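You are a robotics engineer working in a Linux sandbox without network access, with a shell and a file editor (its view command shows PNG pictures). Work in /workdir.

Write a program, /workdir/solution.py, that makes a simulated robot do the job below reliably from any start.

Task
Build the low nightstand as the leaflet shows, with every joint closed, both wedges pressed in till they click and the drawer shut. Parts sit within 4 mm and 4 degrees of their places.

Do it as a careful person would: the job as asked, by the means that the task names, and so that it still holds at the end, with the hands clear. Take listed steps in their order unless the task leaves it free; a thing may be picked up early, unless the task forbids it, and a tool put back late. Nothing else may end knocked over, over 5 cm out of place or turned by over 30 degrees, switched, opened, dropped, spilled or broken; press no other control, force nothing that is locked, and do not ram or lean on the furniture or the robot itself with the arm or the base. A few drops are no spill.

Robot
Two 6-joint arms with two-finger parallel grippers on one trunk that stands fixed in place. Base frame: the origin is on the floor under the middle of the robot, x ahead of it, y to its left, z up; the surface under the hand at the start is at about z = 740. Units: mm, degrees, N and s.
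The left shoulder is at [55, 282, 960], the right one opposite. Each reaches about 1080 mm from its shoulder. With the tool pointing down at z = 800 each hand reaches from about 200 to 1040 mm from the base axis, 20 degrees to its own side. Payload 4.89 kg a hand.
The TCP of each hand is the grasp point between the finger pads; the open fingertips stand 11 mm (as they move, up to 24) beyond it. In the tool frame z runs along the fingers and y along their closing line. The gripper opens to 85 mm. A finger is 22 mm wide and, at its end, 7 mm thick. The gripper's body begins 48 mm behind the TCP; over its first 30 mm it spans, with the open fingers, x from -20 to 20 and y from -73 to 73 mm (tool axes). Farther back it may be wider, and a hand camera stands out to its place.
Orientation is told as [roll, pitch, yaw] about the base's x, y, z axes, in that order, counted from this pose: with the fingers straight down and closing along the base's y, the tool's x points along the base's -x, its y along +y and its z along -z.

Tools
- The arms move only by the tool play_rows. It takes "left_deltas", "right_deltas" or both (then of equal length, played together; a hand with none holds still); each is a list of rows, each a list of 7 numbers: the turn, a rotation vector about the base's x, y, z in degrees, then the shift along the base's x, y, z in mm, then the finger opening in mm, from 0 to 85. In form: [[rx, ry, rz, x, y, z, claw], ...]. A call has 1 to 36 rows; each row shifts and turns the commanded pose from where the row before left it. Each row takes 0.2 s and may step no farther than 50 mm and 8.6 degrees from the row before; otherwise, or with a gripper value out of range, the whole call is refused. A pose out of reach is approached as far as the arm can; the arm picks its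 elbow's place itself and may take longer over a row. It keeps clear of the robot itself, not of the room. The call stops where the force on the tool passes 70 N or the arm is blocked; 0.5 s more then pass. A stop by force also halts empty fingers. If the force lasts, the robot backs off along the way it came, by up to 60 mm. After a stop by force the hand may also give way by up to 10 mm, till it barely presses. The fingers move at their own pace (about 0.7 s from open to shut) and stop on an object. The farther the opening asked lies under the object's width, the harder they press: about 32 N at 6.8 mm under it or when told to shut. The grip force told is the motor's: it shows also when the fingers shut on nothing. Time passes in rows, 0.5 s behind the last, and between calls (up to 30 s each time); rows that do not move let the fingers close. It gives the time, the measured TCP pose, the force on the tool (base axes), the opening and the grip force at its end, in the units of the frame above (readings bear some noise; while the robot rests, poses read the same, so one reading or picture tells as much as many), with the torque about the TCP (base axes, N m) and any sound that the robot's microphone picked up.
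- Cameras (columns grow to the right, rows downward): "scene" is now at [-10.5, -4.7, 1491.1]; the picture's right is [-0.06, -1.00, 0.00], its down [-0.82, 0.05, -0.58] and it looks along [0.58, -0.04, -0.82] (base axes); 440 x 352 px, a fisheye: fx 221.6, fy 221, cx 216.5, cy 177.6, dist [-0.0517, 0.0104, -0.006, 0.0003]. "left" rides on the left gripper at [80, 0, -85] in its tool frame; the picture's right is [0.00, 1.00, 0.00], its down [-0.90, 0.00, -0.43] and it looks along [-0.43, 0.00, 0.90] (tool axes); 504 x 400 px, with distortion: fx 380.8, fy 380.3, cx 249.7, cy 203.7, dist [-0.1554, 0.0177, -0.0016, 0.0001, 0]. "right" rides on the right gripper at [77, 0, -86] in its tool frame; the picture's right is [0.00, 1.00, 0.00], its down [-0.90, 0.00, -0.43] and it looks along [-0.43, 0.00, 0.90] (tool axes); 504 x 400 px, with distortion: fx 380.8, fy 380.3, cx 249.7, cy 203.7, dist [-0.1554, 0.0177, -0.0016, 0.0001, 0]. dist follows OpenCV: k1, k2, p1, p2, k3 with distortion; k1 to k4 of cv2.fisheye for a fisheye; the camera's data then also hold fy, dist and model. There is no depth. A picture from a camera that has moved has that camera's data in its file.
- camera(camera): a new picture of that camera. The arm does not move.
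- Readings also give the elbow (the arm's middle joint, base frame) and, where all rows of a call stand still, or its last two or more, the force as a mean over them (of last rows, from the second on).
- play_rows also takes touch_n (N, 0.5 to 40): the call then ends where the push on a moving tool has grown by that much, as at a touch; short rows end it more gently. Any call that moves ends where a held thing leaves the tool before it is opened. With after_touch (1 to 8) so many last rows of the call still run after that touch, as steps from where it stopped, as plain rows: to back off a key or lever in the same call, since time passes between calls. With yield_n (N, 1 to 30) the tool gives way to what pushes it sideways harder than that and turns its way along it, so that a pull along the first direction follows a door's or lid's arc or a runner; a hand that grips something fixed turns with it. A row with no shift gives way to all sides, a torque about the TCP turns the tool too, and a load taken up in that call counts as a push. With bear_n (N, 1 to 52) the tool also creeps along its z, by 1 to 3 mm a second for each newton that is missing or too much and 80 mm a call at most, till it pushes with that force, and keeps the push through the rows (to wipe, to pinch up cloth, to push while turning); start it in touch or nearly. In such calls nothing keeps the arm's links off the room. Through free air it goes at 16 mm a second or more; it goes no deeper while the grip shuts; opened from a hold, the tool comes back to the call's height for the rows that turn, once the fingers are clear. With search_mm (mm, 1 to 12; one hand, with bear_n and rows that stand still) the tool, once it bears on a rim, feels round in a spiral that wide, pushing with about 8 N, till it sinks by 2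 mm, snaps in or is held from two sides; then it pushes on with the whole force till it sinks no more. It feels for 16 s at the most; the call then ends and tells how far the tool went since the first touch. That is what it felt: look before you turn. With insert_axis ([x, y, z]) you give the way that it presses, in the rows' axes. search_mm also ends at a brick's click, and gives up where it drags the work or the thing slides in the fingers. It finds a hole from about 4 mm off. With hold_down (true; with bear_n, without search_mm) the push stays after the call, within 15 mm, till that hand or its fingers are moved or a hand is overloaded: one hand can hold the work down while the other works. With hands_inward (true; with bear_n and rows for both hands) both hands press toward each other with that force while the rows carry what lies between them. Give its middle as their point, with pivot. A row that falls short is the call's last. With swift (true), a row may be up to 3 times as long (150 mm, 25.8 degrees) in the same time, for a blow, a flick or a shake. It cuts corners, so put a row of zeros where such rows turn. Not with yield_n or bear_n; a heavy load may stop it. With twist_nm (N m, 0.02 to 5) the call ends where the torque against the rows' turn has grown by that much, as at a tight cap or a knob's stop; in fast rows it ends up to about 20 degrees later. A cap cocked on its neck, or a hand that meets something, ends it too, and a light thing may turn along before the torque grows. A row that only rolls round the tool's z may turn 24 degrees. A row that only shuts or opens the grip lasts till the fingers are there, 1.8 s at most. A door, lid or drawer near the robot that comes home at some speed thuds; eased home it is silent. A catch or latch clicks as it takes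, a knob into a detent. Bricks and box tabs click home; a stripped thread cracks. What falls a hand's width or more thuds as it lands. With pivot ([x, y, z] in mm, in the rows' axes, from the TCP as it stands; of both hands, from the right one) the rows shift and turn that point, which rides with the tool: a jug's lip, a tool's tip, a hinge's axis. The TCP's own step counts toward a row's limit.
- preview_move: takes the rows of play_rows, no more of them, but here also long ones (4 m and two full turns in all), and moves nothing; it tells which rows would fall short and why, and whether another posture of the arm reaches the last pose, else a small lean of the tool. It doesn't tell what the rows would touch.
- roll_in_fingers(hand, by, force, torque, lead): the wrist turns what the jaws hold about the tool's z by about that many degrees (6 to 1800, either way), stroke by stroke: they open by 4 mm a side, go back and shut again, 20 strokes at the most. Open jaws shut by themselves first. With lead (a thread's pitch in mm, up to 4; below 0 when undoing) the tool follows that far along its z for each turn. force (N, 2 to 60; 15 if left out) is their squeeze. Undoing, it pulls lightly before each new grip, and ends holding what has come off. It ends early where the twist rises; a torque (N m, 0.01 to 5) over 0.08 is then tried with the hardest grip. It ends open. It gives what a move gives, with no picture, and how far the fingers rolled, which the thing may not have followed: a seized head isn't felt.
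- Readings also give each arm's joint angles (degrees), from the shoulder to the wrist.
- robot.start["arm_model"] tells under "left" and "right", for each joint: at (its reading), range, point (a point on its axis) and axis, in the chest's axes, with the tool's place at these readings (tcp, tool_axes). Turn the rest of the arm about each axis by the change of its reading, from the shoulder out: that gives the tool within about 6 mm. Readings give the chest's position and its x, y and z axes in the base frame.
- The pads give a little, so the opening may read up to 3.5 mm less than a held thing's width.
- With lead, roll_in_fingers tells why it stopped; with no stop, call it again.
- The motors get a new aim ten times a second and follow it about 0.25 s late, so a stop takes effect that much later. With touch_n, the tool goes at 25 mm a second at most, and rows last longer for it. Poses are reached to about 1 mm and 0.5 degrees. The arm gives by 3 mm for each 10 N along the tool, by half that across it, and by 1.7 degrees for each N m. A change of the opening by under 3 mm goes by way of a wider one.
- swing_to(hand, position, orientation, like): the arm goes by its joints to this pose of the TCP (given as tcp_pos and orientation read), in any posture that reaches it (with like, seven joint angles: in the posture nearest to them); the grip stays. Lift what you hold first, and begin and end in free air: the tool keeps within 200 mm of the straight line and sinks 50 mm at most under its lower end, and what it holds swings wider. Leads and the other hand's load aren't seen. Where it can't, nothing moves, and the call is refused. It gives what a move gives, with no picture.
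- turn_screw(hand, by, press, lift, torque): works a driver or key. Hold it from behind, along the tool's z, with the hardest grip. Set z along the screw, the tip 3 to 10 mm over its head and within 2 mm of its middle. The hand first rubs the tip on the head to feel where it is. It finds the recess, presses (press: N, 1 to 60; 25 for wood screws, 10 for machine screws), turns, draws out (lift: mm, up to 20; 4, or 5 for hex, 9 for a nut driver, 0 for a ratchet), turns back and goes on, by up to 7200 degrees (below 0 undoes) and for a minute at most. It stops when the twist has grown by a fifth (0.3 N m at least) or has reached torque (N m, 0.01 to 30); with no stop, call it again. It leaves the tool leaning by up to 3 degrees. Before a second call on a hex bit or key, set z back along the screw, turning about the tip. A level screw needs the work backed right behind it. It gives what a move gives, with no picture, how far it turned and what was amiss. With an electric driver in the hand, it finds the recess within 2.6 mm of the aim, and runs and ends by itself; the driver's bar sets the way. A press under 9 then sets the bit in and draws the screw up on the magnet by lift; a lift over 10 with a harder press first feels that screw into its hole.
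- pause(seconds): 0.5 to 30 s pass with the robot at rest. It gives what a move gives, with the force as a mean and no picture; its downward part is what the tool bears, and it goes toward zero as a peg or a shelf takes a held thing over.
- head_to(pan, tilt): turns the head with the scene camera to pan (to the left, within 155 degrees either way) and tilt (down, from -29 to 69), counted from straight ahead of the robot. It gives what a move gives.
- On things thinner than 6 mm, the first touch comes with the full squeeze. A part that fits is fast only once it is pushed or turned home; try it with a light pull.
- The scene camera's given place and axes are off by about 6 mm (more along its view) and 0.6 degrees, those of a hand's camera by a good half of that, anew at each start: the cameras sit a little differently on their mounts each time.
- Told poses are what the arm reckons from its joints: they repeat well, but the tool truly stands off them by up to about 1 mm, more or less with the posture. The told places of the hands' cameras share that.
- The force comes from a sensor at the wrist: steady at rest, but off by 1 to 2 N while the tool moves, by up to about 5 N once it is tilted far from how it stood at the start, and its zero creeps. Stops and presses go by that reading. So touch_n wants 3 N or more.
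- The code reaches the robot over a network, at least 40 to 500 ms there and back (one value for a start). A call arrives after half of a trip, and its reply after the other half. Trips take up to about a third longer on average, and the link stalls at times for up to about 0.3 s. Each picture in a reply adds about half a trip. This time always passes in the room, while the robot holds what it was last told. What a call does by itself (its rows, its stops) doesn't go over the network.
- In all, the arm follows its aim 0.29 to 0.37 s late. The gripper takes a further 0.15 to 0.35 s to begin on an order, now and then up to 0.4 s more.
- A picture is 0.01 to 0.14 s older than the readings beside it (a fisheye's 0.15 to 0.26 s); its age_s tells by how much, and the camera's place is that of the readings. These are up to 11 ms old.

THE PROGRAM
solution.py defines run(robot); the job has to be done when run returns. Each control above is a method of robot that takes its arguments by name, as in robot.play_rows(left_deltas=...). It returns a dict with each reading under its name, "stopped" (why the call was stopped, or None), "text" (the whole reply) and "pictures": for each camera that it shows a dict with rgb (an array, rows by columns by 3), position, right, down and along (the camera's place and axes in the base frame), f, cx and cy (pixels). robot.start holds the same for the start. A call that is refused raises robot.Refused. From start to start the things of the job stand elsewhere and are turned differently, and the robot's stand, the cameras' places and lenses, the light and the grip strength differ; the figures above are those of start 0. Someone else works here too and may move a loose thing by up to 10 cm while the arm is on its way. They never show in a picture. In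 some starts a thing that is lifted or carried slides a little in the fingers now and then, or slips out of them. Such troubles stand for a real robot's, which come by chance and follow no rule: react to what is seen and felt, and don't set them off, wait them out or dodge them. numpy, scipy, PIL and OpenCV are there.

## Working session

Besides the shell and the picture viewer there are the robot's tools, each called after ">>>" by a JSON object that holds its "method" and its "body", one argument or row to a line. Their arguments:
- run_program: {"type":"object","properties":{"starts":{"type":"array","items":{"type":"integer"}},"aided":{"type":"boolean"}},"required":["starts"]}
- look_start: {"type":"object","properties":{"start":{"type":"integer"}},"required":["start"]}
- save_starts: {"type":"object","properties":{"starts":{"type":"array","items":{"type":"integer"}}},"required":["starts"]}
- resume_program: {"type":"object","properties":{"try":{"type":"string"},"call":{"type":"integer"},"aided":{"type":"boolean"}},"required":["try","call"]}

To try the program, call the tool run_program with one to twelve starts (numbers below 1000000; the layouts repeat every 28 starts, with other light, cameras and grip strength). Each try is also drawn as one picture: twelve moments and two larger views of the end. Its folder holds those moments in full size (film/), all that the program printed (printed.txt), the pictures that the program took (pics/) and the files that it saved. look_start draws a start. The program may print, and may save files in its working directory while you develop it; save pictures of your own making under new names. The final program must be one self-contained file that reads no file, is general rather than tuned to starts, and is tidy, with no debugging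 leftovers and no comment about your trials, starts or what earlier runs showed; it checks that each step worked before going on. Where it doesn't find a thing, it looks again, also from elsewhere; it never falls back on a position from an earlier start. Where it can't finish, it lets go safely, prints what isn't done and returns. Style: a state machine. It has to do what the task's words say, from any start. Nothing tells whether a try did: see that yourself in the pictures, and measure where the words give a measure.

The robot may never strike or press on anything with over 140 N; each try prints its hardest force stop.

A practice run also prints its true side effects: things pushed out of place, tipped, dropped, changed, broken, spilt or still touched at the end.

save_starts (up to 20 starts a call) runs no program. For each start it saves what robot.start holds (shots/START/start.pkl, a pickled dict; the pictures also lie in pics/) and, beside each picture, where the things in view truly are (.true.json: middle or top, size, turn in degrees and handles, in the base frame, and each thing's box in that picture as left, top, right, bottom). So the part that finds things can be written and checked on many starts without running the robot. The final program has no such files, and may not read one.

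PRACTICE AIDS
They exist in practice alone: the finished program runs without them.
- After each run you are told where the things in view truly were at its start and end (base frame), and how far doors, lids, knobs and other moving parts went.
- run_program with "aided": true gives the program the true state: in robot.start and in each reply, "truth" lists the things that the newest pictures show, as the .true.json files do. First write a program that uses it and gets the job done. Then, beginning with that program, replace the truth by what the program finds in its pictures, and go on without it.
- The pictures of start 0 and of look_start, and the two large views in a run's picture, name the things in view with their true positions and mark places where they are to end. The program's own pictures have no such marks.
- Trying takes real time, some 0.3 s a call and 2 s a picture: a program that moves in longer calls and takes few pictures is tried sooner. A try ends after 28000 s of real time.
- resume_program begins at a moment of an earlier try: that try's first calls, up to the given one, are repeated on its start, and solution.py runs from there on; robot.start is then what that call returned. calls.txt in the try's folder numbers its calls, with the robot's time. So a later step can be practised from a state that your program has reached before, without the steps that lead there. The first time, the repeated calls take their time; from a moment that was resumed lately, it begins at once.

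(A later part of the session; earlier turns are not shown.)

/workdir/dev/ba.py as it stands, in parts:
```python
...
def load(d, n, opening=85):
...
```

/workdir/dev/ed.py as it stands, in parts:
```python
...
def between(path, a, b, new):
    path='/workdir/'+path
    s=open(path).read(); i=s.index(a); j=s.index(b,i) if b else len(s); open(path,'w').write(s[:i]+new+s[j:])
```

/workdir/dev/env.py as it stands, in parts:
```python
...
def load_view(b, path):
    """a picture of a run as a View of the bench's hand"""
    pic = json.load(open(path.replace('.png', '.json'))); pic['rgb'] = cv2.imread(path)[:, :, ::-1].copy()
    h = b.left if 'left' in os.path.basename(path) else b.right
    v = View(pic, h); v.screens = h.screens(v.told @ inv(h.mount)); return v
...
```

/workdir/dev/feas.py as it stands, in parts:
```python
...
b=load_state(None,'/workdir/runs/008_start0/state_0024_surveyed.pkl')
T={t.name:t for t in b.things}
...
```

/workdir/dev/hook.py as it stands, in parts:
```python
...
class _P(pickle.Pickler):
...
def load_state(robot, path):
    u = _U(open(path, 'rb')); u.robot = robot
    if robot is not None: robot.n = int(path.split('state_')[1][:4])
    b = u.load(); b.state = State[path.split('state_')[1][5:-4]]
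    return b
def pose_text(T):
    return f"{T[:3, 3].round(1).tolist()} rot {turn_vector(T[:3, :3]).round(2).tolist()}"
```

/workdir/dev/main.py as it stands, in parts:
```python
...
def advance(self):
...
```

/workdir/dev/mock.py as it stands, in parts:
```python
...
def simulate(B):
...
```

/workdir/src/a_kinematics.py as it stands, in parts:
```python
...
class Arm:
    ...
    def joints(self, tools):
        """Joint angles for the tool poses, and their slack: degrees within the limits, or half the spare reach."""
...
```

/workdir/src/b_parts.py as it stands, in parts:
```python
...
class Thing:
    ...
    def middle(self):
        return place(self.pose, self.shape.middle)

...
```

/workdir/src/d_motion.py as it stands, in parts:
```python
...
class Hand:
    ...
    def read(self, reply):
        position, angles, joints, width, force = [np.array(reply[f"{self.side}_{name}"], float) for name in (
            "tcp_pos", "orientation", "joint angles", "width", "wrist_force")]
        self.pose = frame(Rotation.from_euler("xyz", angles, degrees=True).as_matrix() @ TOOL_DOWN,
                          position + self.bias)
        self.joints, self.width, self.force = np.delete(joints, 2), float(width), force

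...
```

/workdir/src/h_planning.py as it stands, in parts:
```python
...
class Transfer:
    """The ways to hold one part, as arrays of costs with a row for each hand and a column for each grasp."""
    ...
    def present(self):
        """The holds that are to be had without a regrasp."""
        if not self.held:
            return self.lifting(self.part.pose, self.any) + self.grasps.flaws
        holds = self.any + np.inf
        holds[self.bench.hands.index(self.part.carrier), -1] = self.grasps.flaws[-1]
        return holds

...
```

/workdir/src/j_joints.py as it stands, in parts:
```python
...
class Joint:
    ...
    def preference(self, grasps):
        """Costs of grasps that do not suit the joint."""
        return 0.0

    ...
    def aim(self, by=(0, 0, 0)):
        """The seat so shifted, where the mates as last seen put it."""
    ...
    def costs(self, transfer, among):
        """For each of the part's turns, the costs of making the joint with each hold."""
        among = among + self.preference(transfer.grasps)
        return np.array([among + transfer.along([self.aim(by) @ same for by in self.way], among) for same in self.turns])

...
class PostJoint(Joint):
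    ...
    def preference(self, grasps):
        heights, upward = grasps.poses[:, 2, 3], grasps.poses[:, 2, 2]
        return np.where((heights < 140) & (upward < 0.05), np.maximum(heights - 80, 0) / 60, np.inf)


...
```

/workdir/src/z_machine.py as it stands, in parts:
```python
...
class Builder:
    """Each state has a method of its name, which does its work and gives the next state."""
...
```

```bash
cd /workdir; cat src/j_joints.py src/z_machine.py; cat dev/mk.sh dev/hook.py dev/main.py dev/last.sh dev/mock.py dev/env.py dev/ov.py dev/ed.py dev/build.py
```

```text
# ---------------------------------------------------------------------------
# The joints, in the base's frame
# ---------------------------------------------------------------------------
class Joint:
    """The place of one part in the nightstand, and the way of putting it there."""
    shape = None
    turns = [np.eye(4)]   # the turns that leave the part the same
    way = ()              # shifts from the seat: where the hand lets go, places it passes, where it starts
    entry = ()            # the shift at which the part is about to meet its mates
    tips = ()             # the points of the part that have to find their way in
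    play = (1, 1, 4)      # and by how much they may miss it
    drop = 2.5            # how far the part may be short of its depth when it is let go

    def __init__(self, bench, name, seat, mates=()):
        self.bench, self.name, self.seat, self.mates, self.part = bench, name, seat, mates, None

    def preference(self, grasps):
        """Costs of grasps that do not suit the joint."""
        return 0.0

    def guides(self):
        """The things that the part goes into, with their leeway."""
        return {mate.part: SEATED for mate in self.mates} or {self.bench.base: SETTLED}

    def aim(self, by=(0, 0, 0)):
        """The seat so shifted, where the mates as last seen put it."""
        nominal = shift(*by) @ self.seat
        tips = place(nominal, self.tips)
        errors = [mate.part.local @ inv(mate.seat) for mate in self.mates if mate.part] or [np.eye(4)]
        if len(errors) == 1:
            middle, found, yaw = tips.mean(0), place(errors[0], tips.mean(0)), heading(errors[0])
        else:
            nearest = [tips[norm(tips[:, :2] - mate.seat[:2, 3], axis=1).argmin()] for mate in self.mates]
            ends = np.array([place(error, tip) for error, tip in zip(errors, nearest)])
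            middle, found = np.mean(nearest, 0), ends.mean(0)
            yaw = np.degrees(np.cross(unit(nearest[1] - nearest[0]), unit(ends[1] - ends[0]))[2])
        return self.bench.base.pose @ shift(*found) @ spin(Z, yaw) @ shift(*-middle) @ nominal

    def costs(self, transfer, among):
        """For each of the part's turns, the costs of making the joint with each hold."""
        among = among + self.preference(transfer.grasps)
        return np.array([among + transfer.along([self.aim(by) @ same for by in self.way], among) for same in self.turns])

    def error(self, part, by=(0, 0, 0)):
        """How far the part's tips are from the seat so shifted, in the base's axes."""
        return (place(part.pose, self.tips) - place(self.aim(by), self.tips)) @ self.bench.base.pose[:3, :3]

    def measure(self, hand):
        """Finds how the held part stands to its mates, with the other hand's camera too if need be."""
        spreads = {hand.load: HELD, **self.guides()}
        views = [check_hold(hand)]
        question = Question(spreads, self.bench.things, place(hand.load.pose, self.tips),
                            self.bench.base.pose[:3, :3].T / np.array(self.play)[:, None])
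        question.add(views[0])
        confirm_all(views + look_into(question, [hand.other], 0.6, 2), spreads)

    def align(self, hand, by):
        """Brings the held part to the seat so shifted, to within the arm's finest steps."""
        aim = self.aim(by)
        hand.glide(hand.tool_for(aim), 5)
        for _ in range(4):
            pose = hand.load.pose
            askew = np.abs(turn_vector(aim[:3, :3] @ pose[:3, :3].T)).max() > 0.36
            off = (place(aim, self.tips) - place(pose, self.tips)).mean(0)
            if not askew and np.abs(off).max() < 0.62:
                return
            hand.glide(hand.tool_for(aim if askew else moved(pose, off * (np.abs(off) > 0.5))), 5)

    def make(self, hand):
        part = hand.load
        hand.travel(hand.tool_for(self.aim(self.way[-1])))
        for _ in range(4):
            self.measure(hand)
            self.align(hand, self.entry)
            start = hand.pose
            if self.insert(hand, part):
                break
            hand.glide(start, 6)
        else:
            raise Trouble(f"the {self.name} does not go in")
        let_go(hand, self.bench.base)
        self.part = part
        self.finish(hand)

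    def insert(self, hand, part):
        """Lowers the part till it bears, and tells whether it is then as deep as it should be."""
        for push in (6, 12):
            depth = self.error(part, self.way[0])[:, 2].mean()
            if depth > 1.5:
                hand.line(moved(hand.pose, -(depth + 3) * Z), 4, touch_n=push)
        return self.error(part, self.way[0])[:, 2].mean() < self.drop

    def finish(self, hand):
        pass


class PostJoint(Joint):
    shape, way, entry, tips = POST, [(0, 0, 0), (0, 0, 48)], (0, 0, 38), [(0, 0, -34)]
    drop = 14

    def preference(self, grasps):
        heights, upward = grasps.poses[:, 2, 3], grasps.poses[:, 2, 2]
        return np.where((heights < 140) & (upward < 0.05), np.maximum(heights - 80, 0) / 60, np.inf)


class BoardJoint(Joint):
    shape, tips = BOARD, [(0, -121.5, 0), (0, 121.5, 0)]
    turns = [np.eye(4), spin(Z, 180), shift(z=90) @ spin(X, 180), shift(z=90) @ spin(Y, 180)]

    def __init__(self, bench, name, seat, mates):
        super().__init__(bench, name, seat, mates)
        depth = mates[0].seat[2, 3] + POST.solids[0, 2, 1] - seat[2, 3]
        self.play, self.drop = (0.7, 1.5, 4), 10
        self.way, self.entry = [(0, 0, 8), (0, 0, depth / 2), (0, 0, depth + 38)], (0, 0, depth + 4)


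class ArmJoint(Joint):
    way, entry, tips = [(0, 0, 0), (0, 0, 34), (-12, 0, 40)], (0, 0, 32), [(0, 0, 0)]

    def __init__(self, bench, name, shape, post):
        super().__init__(bench, name, shift(*post.seat[:3, 3] + POST.solids[0, 2, 1] * Z), [post])
        self.shape = shape


class WedgeJoint(Joint):
    shape, turns = WEDGE, [np.eye(4), spin(Z, 180)]
    way, entry, tips = [(0, 0, 9), (0, 0, 32)], (0, 0, 20), [(0, 0, 0)]


class PanelJoint(Joint):
    shape, tips = PANEL, [(0, -122.5, 0), (0, 122.5, 0)]
    turns = [np.eye(4), spin(Z, 180), shift(z=14) @ spin(X, 180), shift(z=14) @ spin(Y, 180)]
    way, entry = [(0, 0, 0), (0, 0, 45)], (0, 0, 32)


class DrawerJoint(Joint):
    shape, tips = DRAWER, [(195, -112.8, 0), (195, 112.8, 0)]
    way, entry = [(-60, 0, 0), (-215, 0, 5)], (-200, 0, 5)


def leaflet(bench):
    """The joints in the order in which they are to be made."""
    posts = [PostJoint(bench, "right post", shift(110, -133, 38)),
             PostJoint(bench, "left post", shift(110, 133, 38) @ spin(Z, 180))]
    boards = [BoardJoint(bench, f"{name} back board", shift(110, 0, 38 + 90 * level), posts)
              for level, name in enumerate(("lowest", "middle", "top"))]
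    arms = [ArmJoint(bench, "left side arm", LEFT_ARM, posts[1]), ArmJoint(bench, "right side arm", RIGHT_ARM, posts[0])]
    wedges = [WedgeJoint(bench, f"{side} wedge", shift(z=12) @ arm.seat, [arm]) for side, arm in zip(("left", "right"), arms)]
    return [*posts, *boards, *arms, *wedges, PanelJoint(bench, "top panel", shift(10, 0, 308), arms),
            DrawerJoint(bench, "drawer", shift(-106, 0, 235), arms)]


# ---------------------------------------------------------------------------
# The state machine
# ---------------------------------------------------------------------------
State = enum.Enum("State", "SURVEY CHOOSE PLAN PULL PICK_UP SET_DOWN HAND_OVER JOIN TOW RECOVER FIND END")


class Builder:
    """Each state has a method of its name, which does its work and gives the next state."""

    def __init__(self, robot):
        self.bench = Bench(robot)
        self.joints = leaflet(self.bench)
        self.state, self.troubles = State.SURVEY, []
        self.joint = self.part = self.path = self.step = self.grasps = None

    def advance(self):
        try:
            self.state = getattr(self, self.state.name.lower())()
        except Trouble as trouble:
            print(f"{self.state.name}: {trouble}")
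            self.troubles.append(trouble)
            self.state = State.RECOVER

    def survey(self):
        survey(self.bench)
        return State.CHOOSE

    def choose(self):
        bench, open_joints = self.bench, [joint for joint in self.joints if not joint.part]
        if not open_joints:
            return State.END
        self.joint, self.path = open_joints[0], None
        if self.joints[0].part and not at_site(bench.base):
            self.path = towing_path(bench, self.joints[0].part)
            swept = Solids.of(BASE, np.array(self.path))
            parts = [part for part in bench.loose() if part.carrier or not rides(part.pose, part.shape)
                     and swept.clearance(Solids.of(part.shape, part.pose), 9).min() < 8]
            if not parts:
                return State.TOW
            self.part = min(parts, key=lambda part: (not part.carrier, part.middle[0]))
            self.joint = next(joint for joint in open_joints if joint.shape is self.part.shape)
        elif self.part not in bench.loose(self.joint.shape):
            self.part = min(bench.loose(self.joint.shape), key=lambda part: abs(part.middle[1]))
        return State.PLAN

    def plan(self):
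        transfer = Clearing(self.bench, self.part, self.path) if self.path else Transfer(self.bench, self.part)
        if not transfer.held and not np.isfinite(transfer.present()).any():
            self.step = transfer.pull()
            if self.step is None:
                raise Trouble(f"there is no way to get hold of the {self.part.name}")
            return State.PULL
        if self.path:
            self.step = transfer.aside(self.joint)
        else:
            costs = self.joint.costs(transfer, transfer.any)
            self.step = transfer.first_step(costs.min(0))
        self.grasps = transfer.grasps
        if self.step is None:
            raise Trouble(f"there is no way to get the {self.part.name} to its place")
        if not transfer.held:
            return State.PICK_UP
        if self.step.station is None:
            self.part.local = self.part.local @ inv(self.joint.turns[costs[:, self.step.hold[0], -1].argmin()])
            return State.JOIN
        return State.SET_DOWN if self.step.taken is None else State.HAND_OVER

    def pull(self):
        hand, tool, by = self.step
        hand.other.park()
        pull_nearer(hand, self.part, tool, by)
        return State.CHOOSE

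    def pick_up(self):
        side, grasp = self.step.hold
        hand = self.bench.hands[side]
        hand.other.park()
        pick_up(hand, self.part, self.grasps.poses[grasp], self.grasps.widths[grasp])
        return State.PLAN

    def set_down(self):
        self.part.carrier.other.park()
        set_down(self.part.carrier, self.step.station)
        return State.CHOOSE

    def hand_over(self):
        grasp = self.step.taken
        self.part.carrier.other.park()
        hand_over(self.part.carrier, self.step.station, self.grasps.poses[grasp], self.grasps.widths[grasp])
        return State.PLAN

    def join(self):
        self.part.carrier.other.park()
        self.joint.make(self.part.carrier)
        return State.CHOOSE

    def tow(self):
        tow(self.bench, self.joints[0].part, self.path)
        return State.CHOOSE

    def recover(self):
        trouble = self.troubles[-1]
        if isinstance(trouble, Lost) and trouble.thing.carrier is None and len(self.troubles) < 5:
            return State.FIND
        return State.END

    def find(self):
        find_again(self.bench, self.troubles[-1].thing)
        return State.CHOOSE


def run(robot):
    builder = Builder(robot)
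    while builder.state is not State.END:
        builder.advance()
#!/bin/bash
# mk.sh [run-prefix call] [extra python]: dev build, optionally resuming from the last state at that call
cd /workdir; : > /tmp/extra.py
if [ -n "$1" ] && [ "$1" != - ]; then f=$(ls -tr /workdir/runs/$1*/state_$(printf %04d $2)_${4:-}*.pkl | tail -1); echo "RESUME = '$f'" >> /tmp/extra.py; echo $f; fi
[ -n "$3" ] && echo "$3" >> /tmp/extra.py
python dev/build.py dev/hook.py dev/main.py /tmp/extra.py && python -m py_compile solution.py

# ---- development aids (never part of the final program) ----
import pickle, time, sys, traceback
np.set_printoptions(suppress=True, linewidth=220, precision=2)
LOG = open('log.txt', 'w', buffering=1)
def log(*a): print(*a, file=LOG)
class Proxy:
    def __init__(s, robot, n=0):
        s._r, s.n, s.start, s.Refused, s.truth, s.t = robot, n, robot.start, robot.Refused, None, 0
    def __getattr__(s, name):
        f = getattr(s._r, name)
        def call(**k):
            t0 = time.time()
            s.n += 1
            try: r = f(**k)
            except s.Refused as e:
                log(s.n, name, 'REFUSED', e); raise
            if r.get('truth'): s.truth = r['truth']
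            o = {a: (np.round(b, 2).tolist() if not isinstance(b, (str, bool)) else b) for a, b in k.items() if not a.endswith('_deltas')}
            msg = ''
            for h in ('left', 'right'):
                if h + '_deltas' in k:
                    d = np.array(k[h + '_deltas'])
                    msg += f" {h[0].upper()}x{len(d)} d={d[:, 3:6].sum(0).round(1).tolist()} c={d[-1, 6]:.0f} -> {r[h + '_tcp_pos']} {r[h + '_orientation']} F{r[h + '_wrist_force']} M{r[h + '_moment']} w={r[h + '_width']} g={r[h + '_grip_force']}"
            extra = [l for l in r['text'].split('\n') if l and not l.startswith(('time', 'left_', 'right_', 'chest', 'head ', 'left joints', 'right joints'))] if name != 'camera' else ''
            s.t = r.get('time', s.t)
            log(f"{s.n} t={s.t} {name if name != 'play_rows' else ''}{o or ''}{msg}", extra or '')
            return r
        return call
class _P(pickle.Pickler):
    def persistent_id(s, o):
        if isinstance(o, Proxy): return 'ROBOT'
        if isinstance(o, (type, Shape)) or type(o).__name__ in ('Kind', 'function'):
            for k, v in globals().items():
                if v is o: return k
class _U(pickle.Unpickler):
    def persistent_load(s, k): return s.robot if k == 'ROBOT' else globals()[k]
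def save_state(robot, obj, tag):
    with open(f'state_{robot.n:04d}_{tag}.pkl', 'wb') as f: _P(f).dump(obj)
def load_state(robot, path):
    u = _U(open(path, 'rb')); u.robot = robot
    if robot is not None: robot.n = int(path.split('state_')[1][:4])
    b = u.load(); b.state = State[path.split('state_')[1][5:-4]]
    return b
def pose_text(T):
    return f"{T[:3, 3].round(1).tolist()} rot {turn_vector(T[:3, :3]).round(2).tolist()}"
import os
os.makedirs('ov', exist_ok=True)
def draw(v, things, all_things, sc=2, span=2):
    im = cv2.resize(np.ascontiguousarray(v.rgb[:, :, ::-1]), None, fx=sc, fy=sc, interpolation=cv2.INTER_CUBIC)
    for t in things:
        m = EdgeMatch(v, t, all_things, span)
        for p, o, w in zip(m.pixels, m.offsets, m.weights):
            c = (255, 0, 0) if w < .2 else (0, 255, 0) if abs(o) < .7 else (0, 0, 255)
            cv2.circle(im, tuple(np.round(((p + .5) * sc - .5) * 16).astype(int)), 16, c, -1, cv2.LINE_AA, 4)
    return np.ascontiguousarray(im[::-1, ::-1])
def rel(a, b):
    d = inv(a) @ b
    return np.r_[d[:3, 3], turn_vector(d[:3, :3])].round(1)
def truth_of(thing):
    ts = [t for t in (ROBOT.truth or []) if thing.name.split()[-1] in t['name']]
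    if not ts: return ''
    t = min(ts, key=lambda t: norm(np.array(t['centre']) - thing.middle))
    return f"mine-true {(thing.middle - t['centre']).round(1).tolist()} tilt {t['tilt']}"
_refit = refit
def refit(views, thing, spread, things, guesses):
    before, pivot = thing.pose, pivot_of(thing)
    out = _refit(views, thing, spread, things, guesses)
    log('   FIT', thing.name, len(views), 'n=%d share=%.2f' % out, 'moved', rel(pivot, thing.pose @ inv(before) @ pivot), truth_of(thing))
    cv2.imwrite(f'ov/{ROBOT.n:04d}_{thing.name.split()[-1]}.jpg', np.hstack([draw(v, [thing], things) for v in views[-2:]]))
    return out
_confirm_all = confirm_all
def confirm_all(views, spreads):
    before = {t: (t.pose, pivot_of(t)) for t in spreads}; things = views[0].hand.bench.things
    try: _confirm_all(views, spreads)
    finally:
        for t, (p, v) in before.items():
            log('   ALL', t.name, len(views), 'n=%d share=%.2f' % support(views, [t], things), 'moved', rel(v, t.pose @ inv(p) @ v), truth_of(t))
        log('   view errors', [v.own_error.round(1).tolist()[:3] for v in views])
        cv2.imwrite(f'ov/{ROBOT.n:04d}_all.jpg', np.hstack([draw(v, list(spreads), things) for v in views]))
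_look_into = look_into
def look_into(q, *a):
    d = q.doubt(); t0 = time.process_time(); views = _look_into(q, *a); log('   doubt %.2f -> %.2f with %d views, %.1fs' % (d, q.doubt(), len(views), time.process_time() - t0)); return views
_glide = Hand.glide
def glide(self, *a, **k):
    _glide(self, *a, **k)
    f = sys._getframe(1)
    if f.f_code.co_name == 'align': log('      align', f.f_locals['self'].error(self.load, f.f_locals['by']).round(2).tolist())
Hand.glide = glide
_advance = Builder.advance
def advance(self):
    if self.state.name != 'PLAN':
        g = self.grasps
        if self.state.name in ('CHOOSE', 'JOIN', 'RECOVER'): self.grasps = None
        save_state(ROBOT, self, self.state.name); self.grasps = g
    s = self.state; t0 = time.process_time()
    log('##', ROBOT.n, s.name, self.joint and self.joint.name)
    _advance(self)
    if self.state.name == 'RECOVER': log('!! TROUBLE', self.troubles[-1])
    if s.name == 'FIND': t = self.troubles[-1].thing; log('   FOUND', t.name, t.middle.round(), truth_of(t), '%.1fs' % (time.process_time() - t0))
    if s.name == 'SURVEY': log([h.mount_error for h in self.bench.hands], [(t.name, t.middle.round().tolist()) for t in self.bench.things])
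    if s.name == 'PLAN' and self.state.name != 'RECOVER' and self.step is not None and hasattr(self.step, 'hold'):
        g = self.grasps; i = self.step.hold[1]
        log('   STEP', self.state.name, 'hand', self.step.hold[0], 'w', g.widths[i], 'cover %.2f' % g.covers[i], g.poses[i][:3, 3].round(), g.poses[i][:3, 2], 'station', None if self.step.station is None else self.step.station[:3, 3].round(), self.step.taken, '%.1fs' % (time.process_time() - t0))
Builder.advance = advance
def run(robot):
    global ROBOT
    ROBOT = Proxy(robot)
    if RESUME:
        builder = load_state(ROBOT, RESUME)
        if 'left_tcp_pos' in robot.start:
            for h in builder.bench.hands: h.read(robot.start)
        patch(builder)
    else: builder = Builder(ROBOT)
    try:
        while builder.state is not State.END and not until(builder): builder.advance()
        after(builder)
    except Exception:
        log(traceback.format_exc()[-700:]); print('CRASH')
    print('calls', ROBOT.n, 't', ROBOT.t, 'made', sum(bool(j.part) for j in builder.joints))
RESUME = None
def patch(builder):
    """bring the pickled joints up to date with the source"""
    old = {j.name: j for j in builder.joints}; new = leaflet(builder.bench)
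    for j in new:
        if j.name in old:
            j.part = old[j.name].part
            if builder.joint is old[j.name]: builder.joint = j
    builder.joints = new
    if not hasattr(builder, 'troubles'): builder.troubles, builder.path = [builder.trouble], None
def until(builder): return False
def after(builder): pass
#!/bin/bash
# last.sh [n] [width] [run-prefix] [grep]: a run's log, shortened
d=$(ls -d /workdir/runs/${3:-}* | tail -1); echo $d
sed -e "s/; the commanded pose now lies on the row's line, as far along as the tool got//; s/the force on the tool changed by as much as was asked/TOUCH/; s/ (right hand)//; s/ (left hand)//; s/; the commanded pose is now the measured one//; s/, / /g; s/camera{'camera': /cam /" $d/log.txt | grep -E "${4:-.}" | tail -n ${1:-60} | cut -c1-${2:-300}
"""mock.py run-prefix [call tag]: the state machine with perfect seeing and moving, to test the planning"""
exec(open('/workdir/dev/env.py').read())
import traceback
V = int(os.environ.get('V', 0))
def _play(self, poses, opening=None, **o):
    if opening is not None:
        self.opening = opening; f = sys._getframe(2)
        self.width = f.f_locals['width'] if opening == 0 and f.f_code.co_name == 'take' else opening
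    q, s = self.arm.joints(np.array(poses))
    if s.min() < -2.4: print('   UNREACHED', sys._getframe(2).f_code.co_name, sys._getframe(3).f_code.co_name, s.min())
    self.pose, self.joints = poses[-1], q[-1]; STATS['rows'] += len(poses) + 5
    if self.load:
        STATS['carry'] += (len(poses) + 5) / 5
    return 'touch' if o.get('touch_n', 99) < 10 else None
Hand.play = _play
def _look(self):
    STATS['looks'] += 1; v = self.view_from(self.pose); v.hand = self; return v
Hand.look = _look
def confirm(*a, **k): pass
def confirm_all(*a, **k): pass
def fit(*a, **k): pass
def _insert(self, hand, part):
    hand.play([hand.tool_for(self.aim(self.way[0]))]); return True
for c in [Joint] + Joint.__subclasses__():
    c.insert = _insert
    c.finish = lambda self, hand: setattr(self.part, 'local', self.seat)
def simulate(B):
    global STATS
    STATS = collections.Counter(); out = []; t00 = time.process_time()
    B.bench.robot = None
    old = {j.name: j.part for j in B.joints}; B.joints = leaflet(B.bench)
    for j in B.joints: j.part = old.get(j.name)
    for n in range(150):
        s = B.state; t0 = time.process_time()
        if s.name in ('END', 'RECOVER'): break
        B.advance()
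        if s.name in ('PULL', 'PICK_UP', 'SET_DOWN', 'HAND_OVER', 'JOIN', 'TOW'):
            out.append({'PULL': 'pull', 'PICK_UP': 'P' + 'LR'[B.step.hold[0]] if s.name == 'PICK_UP' else '', 'SET_DOWN': 'down', 'HAND_OVER': 'over', 'JOIN': f'[{B.joint.name}]', 'TOW': 'TOW'}[s.name])
        if V and s.name == 'PLAN' and hasattr(B.step, 'hold'):
            g = B.grasps; i = B.step.hold[1]
            print(B.joint.name, B.state.name, 'hand', B.step.hold[0], 'w', g.widths[i], 'cover %.2f' % g.covers[i], g.poses[i][:3, 3].round(), g.poses[i][:3, 2], 'station', None if B.step.station is None else place(B.step.station, B.part.shape.centroid).round(), '%.1fs' % (time.process_time() - t0))
    print(' '.join(out), B.state.name, B.joint and B.joint.name, dict(STATS), '%.0fs' % (time.process_time() - t00), flush=True)
    return B
if __name__ == '__main__':
    for run in sys.argv[1:]:
        run, n, tag = (run.split(':') + ['26', 'CHOOSE'])[:3]
        f = sorted(glob.glob(f'/workdir/runs/{run}/state_{int(n):04d}_{tag}*.pkl'))
        print(run, end=': ')
        try:
            B = simulate(load_state(None, f[-1]))
            os.chdir('/tmp'); B.grasps = None
            with open(f'/tmp/mock_{run}.pkl', 'wb') as fh: _P(fh).dump(B)
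        except Exception: print(traceback.format_exc()[-900:])
import sys, os, pickle, glob, json, time
os.environ['OMP_NUM_THREADS'] = '1'
for _f in sorted(glob.glob('/workdir/src/*.py')):
    exec(compile(open(_f).read(), _f, 'exec'))
np.set_printoptions(suppress=True, linewidth=200, precision=2)
def draw(v, things, all_things=None, sc=2, span=2):
    im = cv2.resize(np.ascontiguousarray(v.rgb[:, :, ::-1]), None, fx=sc, fy=sc, interpolation=cv2.INTER_CUBIC)
    for t in things:
        m = EdgeMatch(v, t, all_things or things, span)
        for p, o, w in zip(m.pixels, m.offsets, m.weights):
            c = (255, 0, 0) if w < .2 else (0, 255, 0) if abs(o) < .7 else (0, 0, 255)
            cv2.circle(im, tuple(np.round(((p + .5) * sc - .5) * 16).astype(int)), 14, c, -1, cv2.LINE_AA, 4)
    return np.ascontiguousarray(im[::-1, ::-1]) if not v.fisheye else im
def mosaic(ims, n, path):
    ims = list(ims)
    while len(ims) % n: ims.append(np.zeros_like(ims[0]))
    cv2.imwrite(path, np.vstack([np.hstack(ims[i:i+n]) for i in range(0, len(ims), n)]))
def load_survey(d):
    start, out = pickle.load(open(f'{d}/survey.pkl', 'rb'))
    class R: pass
    R.start = start
    b = Bench(R); views = []; truth = {}
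    for side, reading, r in out:
        h = getattr(b, side)
        for k in b.hands: k.read(reading)
        v = View(r['pictures'][side], h); v.screens = h.screens(h.pose) + h.other.screens(); views.append(v)
        for t in r.get('truth', []): truth[(t['name'], tuple(t['centre']))] = t
    return b, views, list(truth.values())
def load_view(b, path):
    """a picture of a run as a View of the bench's hand"""
    pic = json.load(open(path.replace('.png', '.json'))); pic['rgb'] = cv2.imread(path)[:, :, ::-1].copy()
    h = b.left if 'left' in os.path.basename(path) else b.right
    v = View(pic, h); v.screens = h.screens(v.told @ inv(h.mount)); return v
_cwd = os.getcwd(); os.chdir('/tmp'); exec(open('/workdir/dev/hook.py').read()); os.chdir(_cwd)
def log(*a): print(*a)
def rel(a, b):
    d = inv(a) @ b
    return np.r_[d[:3, 3], turn_vector(d[:3, :3])].round(2)
def state(run, n, tag=''):
    return load_state(None, sorted(glob.glob(f'/workdir/runs/{run}*/state_{n:04d}_{tag}*.pkl'), key=os.path.getmtime)[-1])
def pic(run, n):
    d = sorted(glob.glob(f'/workdir/runs/{run}*'))[-1]
    calls = [int(l.split()[0]) for l in open(d + '/log.txt') if ' camera{' in l]
    files = sorted([f for f in glob.glob(d + '/pics/*.png') if not os.path.basename(f).startswith('000')], key=lambda f: int(os.path.basename(f).split('_')[0]))
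    return files[len(files) - len(calls) + calls.index(n)]
"""ov.py run-prefix call... : overlays side by side in /tmp/a.png"""
import sys, glob, cv2, numpy as np
d = sorted(glob.glob(f'/workdir/runs/{sys.argv[1]}*'))[-1]
ims = []
for n in sys.argv[2:]:
    for f in sorted(glob.glob(f'{d}/ov/{int(n.split("_")[0]):04d}_{n.split("_")[1] if "_" in n else ""}*.jpg')):
        im = cv2.imread(f)
        for k in range(im.shape[1] // 1008):
            ims.append(cv2.putText(cv2.resize(im[:, k * 1008:(k + 1) * 1008], (756, 600), interpolation=cv2.INTER_AREA), f.split('/')[-1][:-4], (5, 22), 0, .7, (0, 255, 255), 2))
n = min(2, len(ims))
while len(ims) % n: ims.append(ims[0] * 0)
cv2.imwrite('/tmp/a.png', np.vstack([np.hstack(ims[i:i + n]) for i in range(0, len(ims), n)]))
def sub(path, old, new):
    path='/workdir/'+path
    s=open(path).read(); assert s.count(old)==1,(path,old,s.count(old)); open(path,'w').write(s.replace(old,new))
def between(path, a, b, new):
    path='/workdir/'+path
    s=open(path).read(); i=s.index(a); j=s.index(b,i) if b else len(s); open(path,'w').write(s[:i]+new+s[j:])
"""python dev/build.py [extra files...] -> solution.py"""
import sys, glob
files = sorted(glob.glob('/workdir/src/*.py')) + sys.argv[1:]
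open('/workdir/solution.py', 'w').write(''.join(open(f).read() + ('\n\n' if f in sys.argv else '') for f in files))
```

View /workdir/start0/pics/000_scene.png

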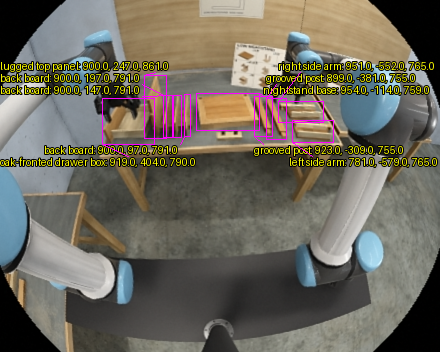

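```bash
cd /workdir; ls pics | head -30; ls start0 start0/pics; time V=1 python dev/mock.py 014_start0:26:CHOOSE
```

```text
start0:
pics

start0/pics:
000_left.json
000_left.png
000_right.json
000_right.png
000_scene.json
000_scene.png
014_start0: right post PICK_UP hand 1 w 34.0 cover 0.46 [-20.   0. 133.] [1. 0. 0.] station [ 911. -188.  793.] 2.9s
right post SET_DOWN hand 1 w 34.0 cover 0.46 [-20.  -0. 133.] [ 1. -0.  0.] station [ 911. -188.  793.] 1.7s
right post PICK_UP hand 1 w 34.0 cover 0.58 [-16.   0. 119.] [ 0.71  0.   -0.71] station None 0.2s
right post JOIN hand 1 w 34.0 cover 0.58 [-16.   0. 119.] [ 0.71  0.   -0.71] station None 0.0s
left side arm PICK_UP hand 1 w 38.0 cover 0.38 [-113.  -24.    9.] [0. 1. 0.] station [ 771. -617.  756.] 5.4s
left side arm SET_DOWN hand 1 w 38.0 cover 0.38 [-113.  -24.    9.] [0. 1. 0.] station [ 771. -617.  756.] 2.2s
left post PICK_UP hand 1 w 34.0 cover 0.53 [-18.   0. 140.] [ 0.87  0.   -0.5 ] station [ 895. -203.  793.] 3.6s
left post SET_DOWN hand 1 w 34.0 cover 0.53 [-18.  -0. 140.] [ 0.87 -0.   -0.5 ] station [ 895. -203.  793.] 3.4s
PLAN: there is no way to get the post to its place
Traceback (most recent call last):
  File "/workdir/src/z_machine.py", line 20, in advance
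    self.state = getattr(self, self.state.name.lower())()
                 ~~~~~~~~~~~~~~~~~~~~~~~~~~~~~~~~~~~~~~^^
  File "/workdir/src/z_machine.py", line 62, in plan
    raise Trouble(f"there is no way to get the {self.part.name} to its place")
Trouble: there is no way to get the post to its place

During handling of the above exception, another exception occurred:

Traceback (most recent call last):
  File "/workdir/dev/mock.py", line 50, in <module>
    B = simulate(load_state(None, f[-1]))
  File "/workdir/dev/mock.py", line 36, in simulate
    B.advance()
    ~~~~~~~~~^^
  File "/workdir/src/z_machine.py", line 23, in advance
    self.troubles.append(trouble)
    ^^^^^^^^^^^^^
AttributeError: 'Builder' object has no attribute 'troubles'. Did you mean: 'trouble'?

real	0m25.889s
user	0m24.484s
sys	0m1.229s
```

```bash
cd /workdir; ls shots shots/3 shots/3/pics; python - <<'E'
import json,glob
for f in glob.glob('/workdir/shots/3/pics/*scene*.true.json'):
    d=json.load(open(f))
    for t in (d if isinstance(d,list) else d.get('things',d)): print(t)
E
cat runs/023_start3/log.txt | tail -3 | cut -c1-900; ls runs/023_start3
```

```text
shots:
0
1
10
11
12
13
14
15
16
17
18
19
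2
3
4
5
6
7
8
9

shots/3:
pics
start.pkl

shots/3/pics:
000_left.json
000_left.png
000_left.true.json
000_right.json
000_right.png
000_right.true.json
000_scene.json
000_scene.png
000_scene.true.json
{'name': 'nightstand base', 'centre': [950.0, -111.0, 759.0], 'size': [300.0, 250.0, 38.0], 'yaw': -85.0, 'tilt': 0, 'foot_top_z': [740.0, 778.0], 'box': [227, 111, 287, 145]}
{'name': 'grooved post', 'centre': [907.0, -327.0, 755.0], 'size': [34.0, 30.0, 333.0], 'yaw': -89.0, 'tilt': 90, 'foot_top_z': [740.0, 770.0], 'box': [286, 117, 302, 158]}
{'name': 'left side arm', 'centre': [788.0, -560.0, 765.0], 'size': [50.0, 232.0, 108.0], 'yaw': 163.0, 'tilt': 90, 'foot_top_z': [740.0, 790.0], 'box': [315, 142, 355, 165]}
{'name': 'grooved post', 'centre': [943.0, -390.0, 755.0], 'size': [34.0, 30.0, 333.0], 'yaw': -91.0, 'tilt': 90, 'foot_top_z': [740.0, 770.0], 'box': [298, 115, 312, 154]}
{'name': 'right side arm', 'centre': [943.0, -592.0, 765.0], 'size': [50.0, 232.0, 108.0], 'yaw': 27.0, 'tilt': 90, 'foot_top_z': [740.0, 790.0], 'box': [314, 126, 355, 146]}
{'name': 'back board', 'centre': [900.0, 97.0, 791.0], 'size': [244.0, 8.0, 90.0], 'yaw': 0.0, 'tilt': 0, 'foot_top_z': [746.0, 836.0], 'box': [212, 106, 218, 148]}
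{'name': 'back board', 'centre': [900.0, 147.0, 791.0], 'size': [244.0, 8.0, 90.0], 'yaw': 0.0, 'tilt': 0, 'foot_top_z': [746.0, 836.0], 'box': [202, 106, 210, 147]}
{'name': 'back board', 'centre': [900.0, 197.0, 791.0], 'size': [244.0, 8.0, 90.0], 'yaw': 0.0, 'tilt': 0, 'foot_top_z': [746.0, 836.0], 'box': [191, 106, 201, 147]}
{'name': 'lugged top panel', 'centre': [900.0, 247.0, 861.0], 'size': [247.0, 230.0, 14.0], 'yaw': 0.0, 'tilt': 90, 'foot_top_z': [746.0, 976.0], 'box': [175, 84, 194, 146]}
{'name': 'oak-fronted drawer box', 'centre': [898.0, 414.0, 790.0], 'size': [300.0, 213.0, 100.0], 'yaw': 174.0, 'tilt': 0, 'foot_top_z': [740.0, 839.0], 'box': [125, 101, 180, 149]}
{'name': 'walnut wedge', 'centre': [753.0, -80.0, 765.0], 'size': [19.0, 6.0, 34.0], 'yaw': -90.0, 'tilt': 0, 'foot_top_z': [748.0, 782.0]}
{'name': 'walnut wedge', 'centre': [753.0, -140.0, 765.0], 'size': [19.0, 6.0, 34.0], 'yaw': -90.0, 'tilt': 0, 'foot_top_z': [748.0, 782.0]}
25 t=45.0 camera{'camera': 'right'} 
26 t=48.7  Rx11 d=[-257.3, -252.4, 200.7] c=85 -> [481.2, -599.8, 1129.5] [0.2, -0.4, 0.1] F[0.0, 0.0, 0.0] M[0.04, 0.01, 0.0] w=85.3 g=0.0 
[array([ 1.74,  1.24, -2.09,  0.07, -0.36, -0.14]), array([ 4.56,  2.46,  4.58, -0.18, -0.14,  0.01])] [('base', [950.0, -112.0, 759.0]), ('wedge block', [753.0, -111.0, 750.0]), ('left side arm', [787.0, -561.0, 765.0]), ('right side arm', [941.0, -593.0, 765.0]), ('post', [906.0, -327.0, 755.0]), ('post', [941.0, -391.0, 755.0]), ('top panel', [900.0, 246.0, 861.0]), ('drawer', [898.0, 413.0, 790.0]), ('back board', [899.0, 196.0, 791.0]), ('back board', [900.0, 146.0, 791.0]), ('back board', [900.0, 96.0, 791.0]), ('wedge', [753.0, -81.0, 765.0]), ('wedge', [753.0, -141.0, 765.0]), ('rack', [900.0, 171.0, 754.0])]
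calls.txt
film
film.png
log.txt
ov
pics
printed.txt
solution.py
state_0000_SURVEY.pkl
```

```bash
cd /workdir; mkdir -p dev/lay; cat > dev/layouts.py <<'E'
exec(open('/workdir/dev/env.py').read())
for N in sys.argv[1:]:
    d = glob.glob(f'/workdir/runs/023_start{N}')[0]
    class R: start = pickle.load(open(f'/workdir/shots/{N}/start.pkl','rb'))
    B = Builder(R)
    files = sorted([f for f in glob.glob(d + '/pics/*.png') if not os.path.basename(f).startswith('000')])
    def overview(b):
        for h in b.hands: h.pose = h.home; h.joints = h.arm.joints(h.home[None])[0][0]
        return [load_view(b, f) for f in files]
    B.advance(); B.bench.robot = None
    with open(f'/workdir/dev/lay/state_{int(N):04d}_CHOOSE.pkl', 'wb') as fh: _P(fh).dump(B)
    print(N, B.state, [(t.name[:6], t.middle[:2].round().tolist()) for t in B.bench.things[:1]+B.bench.things[2:6]], flush=True)
E
(python dev/layouts.py 1 2 3 4 5 6 &  python dev/layouts.py 7 8 9 10 11 12; wait) 2>&1 | tail -20; cp runs/014_start0/state_0026_CHOOSE.pkl dev/lay/state_0000_CHOOSE.pkl
```

```text
7 State.CHOOSE [('base', [935.0, -101.0]), ('left s', [797.0, -581.0]), ('right ', [997.0, -550.0]), ('post', [890.0, -376.0]), ('post', [922.0, -324.0])]
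1 State.CHOOSE [('base', [962.0, -101.0]), ('left s', [779.0, -554.0]), ('right ', [944.0, -588.0]), ('post', [909.0, -302.0]), ('post', [917.0, -398.0])]
2 State.CHOOSE [('base', [926.0, -109.0]), ('left s', [788.0, -573.0]), ('right ', [1094.0, -555.0]), ('post', [906.0, -380.0]), ('post', [904.0, -316.0])]
8 State.CHOOSE [('base', [917.0, -120.0]), ('left s', [810.0, -576.0]), ('right ', [966.0, -559.0]), ('post', [922.0, -319.0]), ('post', [899.0, -386.0])]
3 State.CHOOSE [('base', [950.0, -112.0]), ('left s', [787.0, -561.0]), ('right ', [941.0, -593.0]), ('post', [906.0, -327.0]), ('post', [941.0, -391.0])]
9 State.CHOOSE [('base', [917.0, -111.0]), ('left s', [816.0, -565.0]), ('right ', [1021.0, -563.0]), ('post', [896.0, -382.0]), ('post', [886.0, -305.0])]
4 State.CHOOSE [('base', [937.0, -113.0]), ('left s', [802.0, -548.0]), ('right ', [1025.0, -554.0]), ('post', [894.0, -312.0]), ('post', [897.0, -377.0])]
10 State.CHOOSE [('base', [920.0, -103.0]), ('left s', [809.0, -565.0]), ('right ', [1033.0, -558.0]), ('post', [924.0, -316.0]), ('post', [914.0, -386.0])]
5 State.CHOOSE [('base', [926.0, -107.0]), ('left s', [794.0, -556.0]), ('right ', [1037.0, -569.0]), ('post', [881.0, -310.0]), ('post', [892.0, -384.0])]
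11 State.CHOOSE [('base', [917.0, -118.0]), ('left s', [778.0, -582.0]), ('right ', [1009.0, -553.0]), ('post', [904.0, -315.0]), ('post', [942.0, -391.0])]
6 State.CHOOSE [('base', [926.0, -94.0]), ('left s', [807.0, -554.0]), ('right ', [1072.0, -563.0]), ('post', [891.0, -318.0]), ('post', [911.0, -384.0])]
12 State.CHOOSE [('base', [936.0, -113.0]), ('left s', [808.0, -560.0]), ('right ', [990.0, -586.0]), ('post', [929.0, -322.0]), ('post', [875.0, -384.0])]
```

```bash
cd /workdir; python - <<'E'
exec(open('dev/ed.py').read())
between('dev/mock.py', "if __name__ == '__main__':", None, '''if __name__ == '__main__':
    for run in sys.argv[1:]:
        if ':' in run:
            run, n, tag = run.split(':')
            f = sorted(glob.glob(f'/workdir/runs/{run}*/state_{int(n):04d}_{tag}*.pkl'))[-1]
        else: f = f'/workdir/dev/lay/state_{int(run):04d}_CHOOSE.pkl'
        print(run, end=': ')
        try:
            B = load_state(None, f); B.troubles = []; B.path = None
            B = simulate(B)
            os.chdir('/tmp'); B.grasps = None
            with open(f'/tmp/mock{run}_state_0000_CHOOSE.pkl', 'wb') as fh: _P(fh).dump(B)
        except Exception: print(traceback.format_exc()[-900:])
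''')
E
(python dev/mock.py 0 1 2 3 4 5 6 > /tmp/m1.txt &  python dev/mock.py 7 8 9 10 11 12 > /tmp/m2.txt; wait); cat /tmp/m1.txt /tmp/m2.txt
```

```text
0: PLAN: there is no way to get the post to its place
PR down PR [right post] PR down PR down TOW RECOVER left post {'rows': 700, 'looks': 20, 'carry': 43.8} 25s
1: PLAN: there is no way to get the post to its place
PR down PR [right post] PR down PR down TOW RECOVER left post {'rows': 691, 'looks': 20, 'carry': 49.59999999999999} 24s
2: PLAN: there is no way to get the post to its place
PR down PR [right post] PR down PR down TOW RECOVER left post {'rows': 703, 'looks': 20, 'carry': 48.199999999999996} 26s
3: PLAN: there is no way to get the post to its place
PR down PR [right post] PR down PR down TOW RECOVER left post {'rows': 693, 'looks': 20, 'carry': 49.79999999999999} 25s
4: PLAN: there is no way to get the post to its place
PR down PR [right post] PR down PR down TOW RECOVER left post {'rows': 664, 'looks': 20, 'carry': 45.19999999999999} 24s
5: PLAN: there is no way to get the post to its place
PR down PR [right post] PR down PR down TOW RECOVER left post {'rows': 670, 'looks': 20, 'carry': 47.6} 24s
6: PLAN: there is no way to get the post to its place
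PR down PR [right post] PR down PR down TOW RECOVER left post {'rows': 680, 'looks': 20, 'carry': 48.599999999999994} 23s
7: PLAN: there is no way to get the post to its place
pull PR down PR [right post] PR down PR down TOW RECOVER left post {'rows': 769, 'looks': 22, 'carry': 50.99999999999999} 30s
8: PLAN: there is no way to get the post to its place
PR down PR [right post] PR down PR down TOW RECOVER left post {'rows': 678, 'looks': 20, 'carry': 47.79999999999999} 24s
9: PLAN: there is no way to get the post to its place
PR down PR [right post] PR down PR down TOW RECOVER left post {'rows': 696, 'looks': 20, 'carry': 49.99999999999999} 27s
10: PLAN: there is no way to get the post to its place
PR down PR [right post] PR down PR down TOW RECOVER left post {'rows': 701, 'looks': 20, 'carry': 48.8} 27s
11: PLAN: there is no way to get the post to its place
PR down PR [right post] PR down PR down TOW RECOVER left post {'rows': 694, 'looks': 20, 'carry': 46.39999999999999} 25s
12: PLAN: there is no way to get the post to its place
PR down PR [right post] PR down PR down TOW RECOVER left post {'rows': 701, 'looks': 20, 'carry': 47.39999999999999} 22s
```

```bash
cd /workdir; cat > /tmp/t.py <<'E'
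exec(open('/workdir/dev/env.py').read())
B = load_state(None, '/tmp/mock0_state_0000_CHOOSE.pkl'); b = B.bench
print(pose_text(b.base.pose))
for t in b.things: print(t.name, t.middle.round(), t.carrier and t.carrier.name)
j = B.joints[1]; T = Transfer(b, B.part)
print('present', np.isfinite(T.present()).sum(1))
c = j.costs(T, T.any); print('wanted', np.isfinite(c).sum(2), c.min(2))
print(np.isfinite(j.preference(T.grasps)).sum())
for h in b.hands:
    q, s = h.arm.joints(j.aim() @ T.grasps.poses); ok = (s > 2) & np.isfinite(j.preference(T.grasps)); print(h.side, ok.sum(), (s>2).sum())
print(j.aim()[:3,3], B.joints[0].aim()[:3,3])
E
python /tmp/t.py; cat dev/feas.py
```

```text
[778.0, -352.0, 740.0] rot [0.0, 0.0, -63.0]
base [ 778. -352.  759.] None
wedge block [ 753. -111.  750.] None
left side arm [ 760. -623.  765.] None
right side arm [ 951. -553.  765.] None
post [ 709. -510.  910.] base
post [ 673. -332.  793.] None
top panel [900. 246. 861.] None
drawer [919. 403. 790.] None
back board [900. 196. 791.] None
back board [900. 146. 791.] None
back board [900.  96. 791.] None
wedge [753. -81. 765.] None
wedge [ 753. -141.  765.] None
rack [901. 170. 754.] None
present [  0 208]
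wanted [[0 0]] [[inf inf]]
706
left 0 0
right 249 689
[ 946.44 -389.63  778.  ] [ 709.44 -510.39  778.  ]
exec(open('/workdir/dev/env.py').read())
b=load_state(None,'/workdir/runs/008_start0/state_0024_surveyed.pkl')
T={t.name:t for t in b.things}
T['panel'].shape=PANEL
fixed=[t for t in b.furniture]+[T[n] for n in ('blk','rack')]
DROP=int(os.environ.get('DROP',8))
def up(z): return shift(z=z)
steps=[('postL',POST,shift(110,133,38)@spin(Z,180),[up(50)],lambda g:(g.poses[:,2,3]<135)&(g.poses[:,2,2]<.05)&(g.covers>.45),None),
 ('board1',BOARD,shift(110,0,38+DROP),[up(130),up(310-DROP)],lambda g:g.poses[:,2,2]<-.5,None),
 ('board2',BOARD,shift(110,0,128),[up(220)],lambda g:g.poses[:,2,2]<-.5,None),
 ('board3',BOARD,shift(110,0,218),[up(130)],lambda g:g.poses[:,2,2]<-.5,None),
 ('armL',LEFT_ARM,shift(110,133,308),[up(35),shift(-20,0,35)],None,None),
 ('armR',RIGHT_ARM,shift(110,-133,308),[up(35),shift(-20,0,35)],None,None),
 ('wL',WEDGE,shift(110,133,329),[up(30)],lambda g:g.poses[:,2,2]<-.2,None),
 ('wR',WEDGE,shift(110,-133,329),[up(30)],lambda g:g.poses[:,2,2]<-.2,None),
 ('panel',PANEL,shift(10,0,308),[up(40)],None,'panel'),
 ('drawer',DRAWER,shift(-106-60,0,235),[shift(-150,0,5)],None,'dr')]
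def study(th,xc,yc,verbose=False):
    B=frame(turn(Z*th),(xc,yc,740)); built=[Thing('',BASE,B),Thing('',POST,B@shift(110,-133,38))]; out=[]
    for name,shape,seat,way,filt,src in steps:
        g=grasps_of(shape); ch=g.all if filt is None else g.all[filt(g)]
        obs=Solids.joined([Solids.of(t.shape,t.pose) for t in fixed+built+([T['panel']] if name not in('panel','drawer') else [])])
        r=[]
        for h in b.hands:
            c=g.costs(h,ch,[B@seat]+[B@w@seat for w in way],obs)+2*(1-g.covers[ch])
            if src and np.isfinite(c).any(): c=c+g.costs(h,ch,[T[src].pose,up(40)@T[src].pose],b.solids([T[src]]+[T[k] for k in ('b0','b1','b2','panel')]))
            i=np.argmin(c); r.append('%s%4.1f'%(h.side[0],c[i]) if np.isfinite(c[i]) else '  -  ')
            if verbose and np.isfinite(c[i]):
                for w in np.unique(g.widths[ch]):
                    i=np.argmin(c+99*(g.widths[ch]!=w))
                    if np.isfinite(c[i]) and g.widths[ch][i]==w:
                        P=B@seat@g.poses[ch[i]]; print('   ',name,h.side,c[i].round(1),np.isfinite(c).sum(),'w',w,'cover',g.covers[ch[i]].round(2),'local',g.poses[ch[i]][:3,3],'dir',P[:3,2],'cam',P[:3,0],h.arm.joints(P[None]))
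        out.append('/'.join(r)); built.append(Thing('',shape,B@seat))
    print(th,xc,yc,' | '.join(out))
if __name__=='__main__':
    print(' '*12,'   |    '.join('%6s'%s[0] for s in steps))
    for a in [(-90,850,-297),(-90,870,-297),(-90,900,-297),(-90,928,-280),(-90,928,-240),(-90,928,-180),(-75,900,-275),(-75,930,-230),(-60,920,-250),(-105,890,-275),(-120,915,-255),(-120,950,-180),(-45,920,-230)]: study(*a)
    study(-90,860,-297,True)
```

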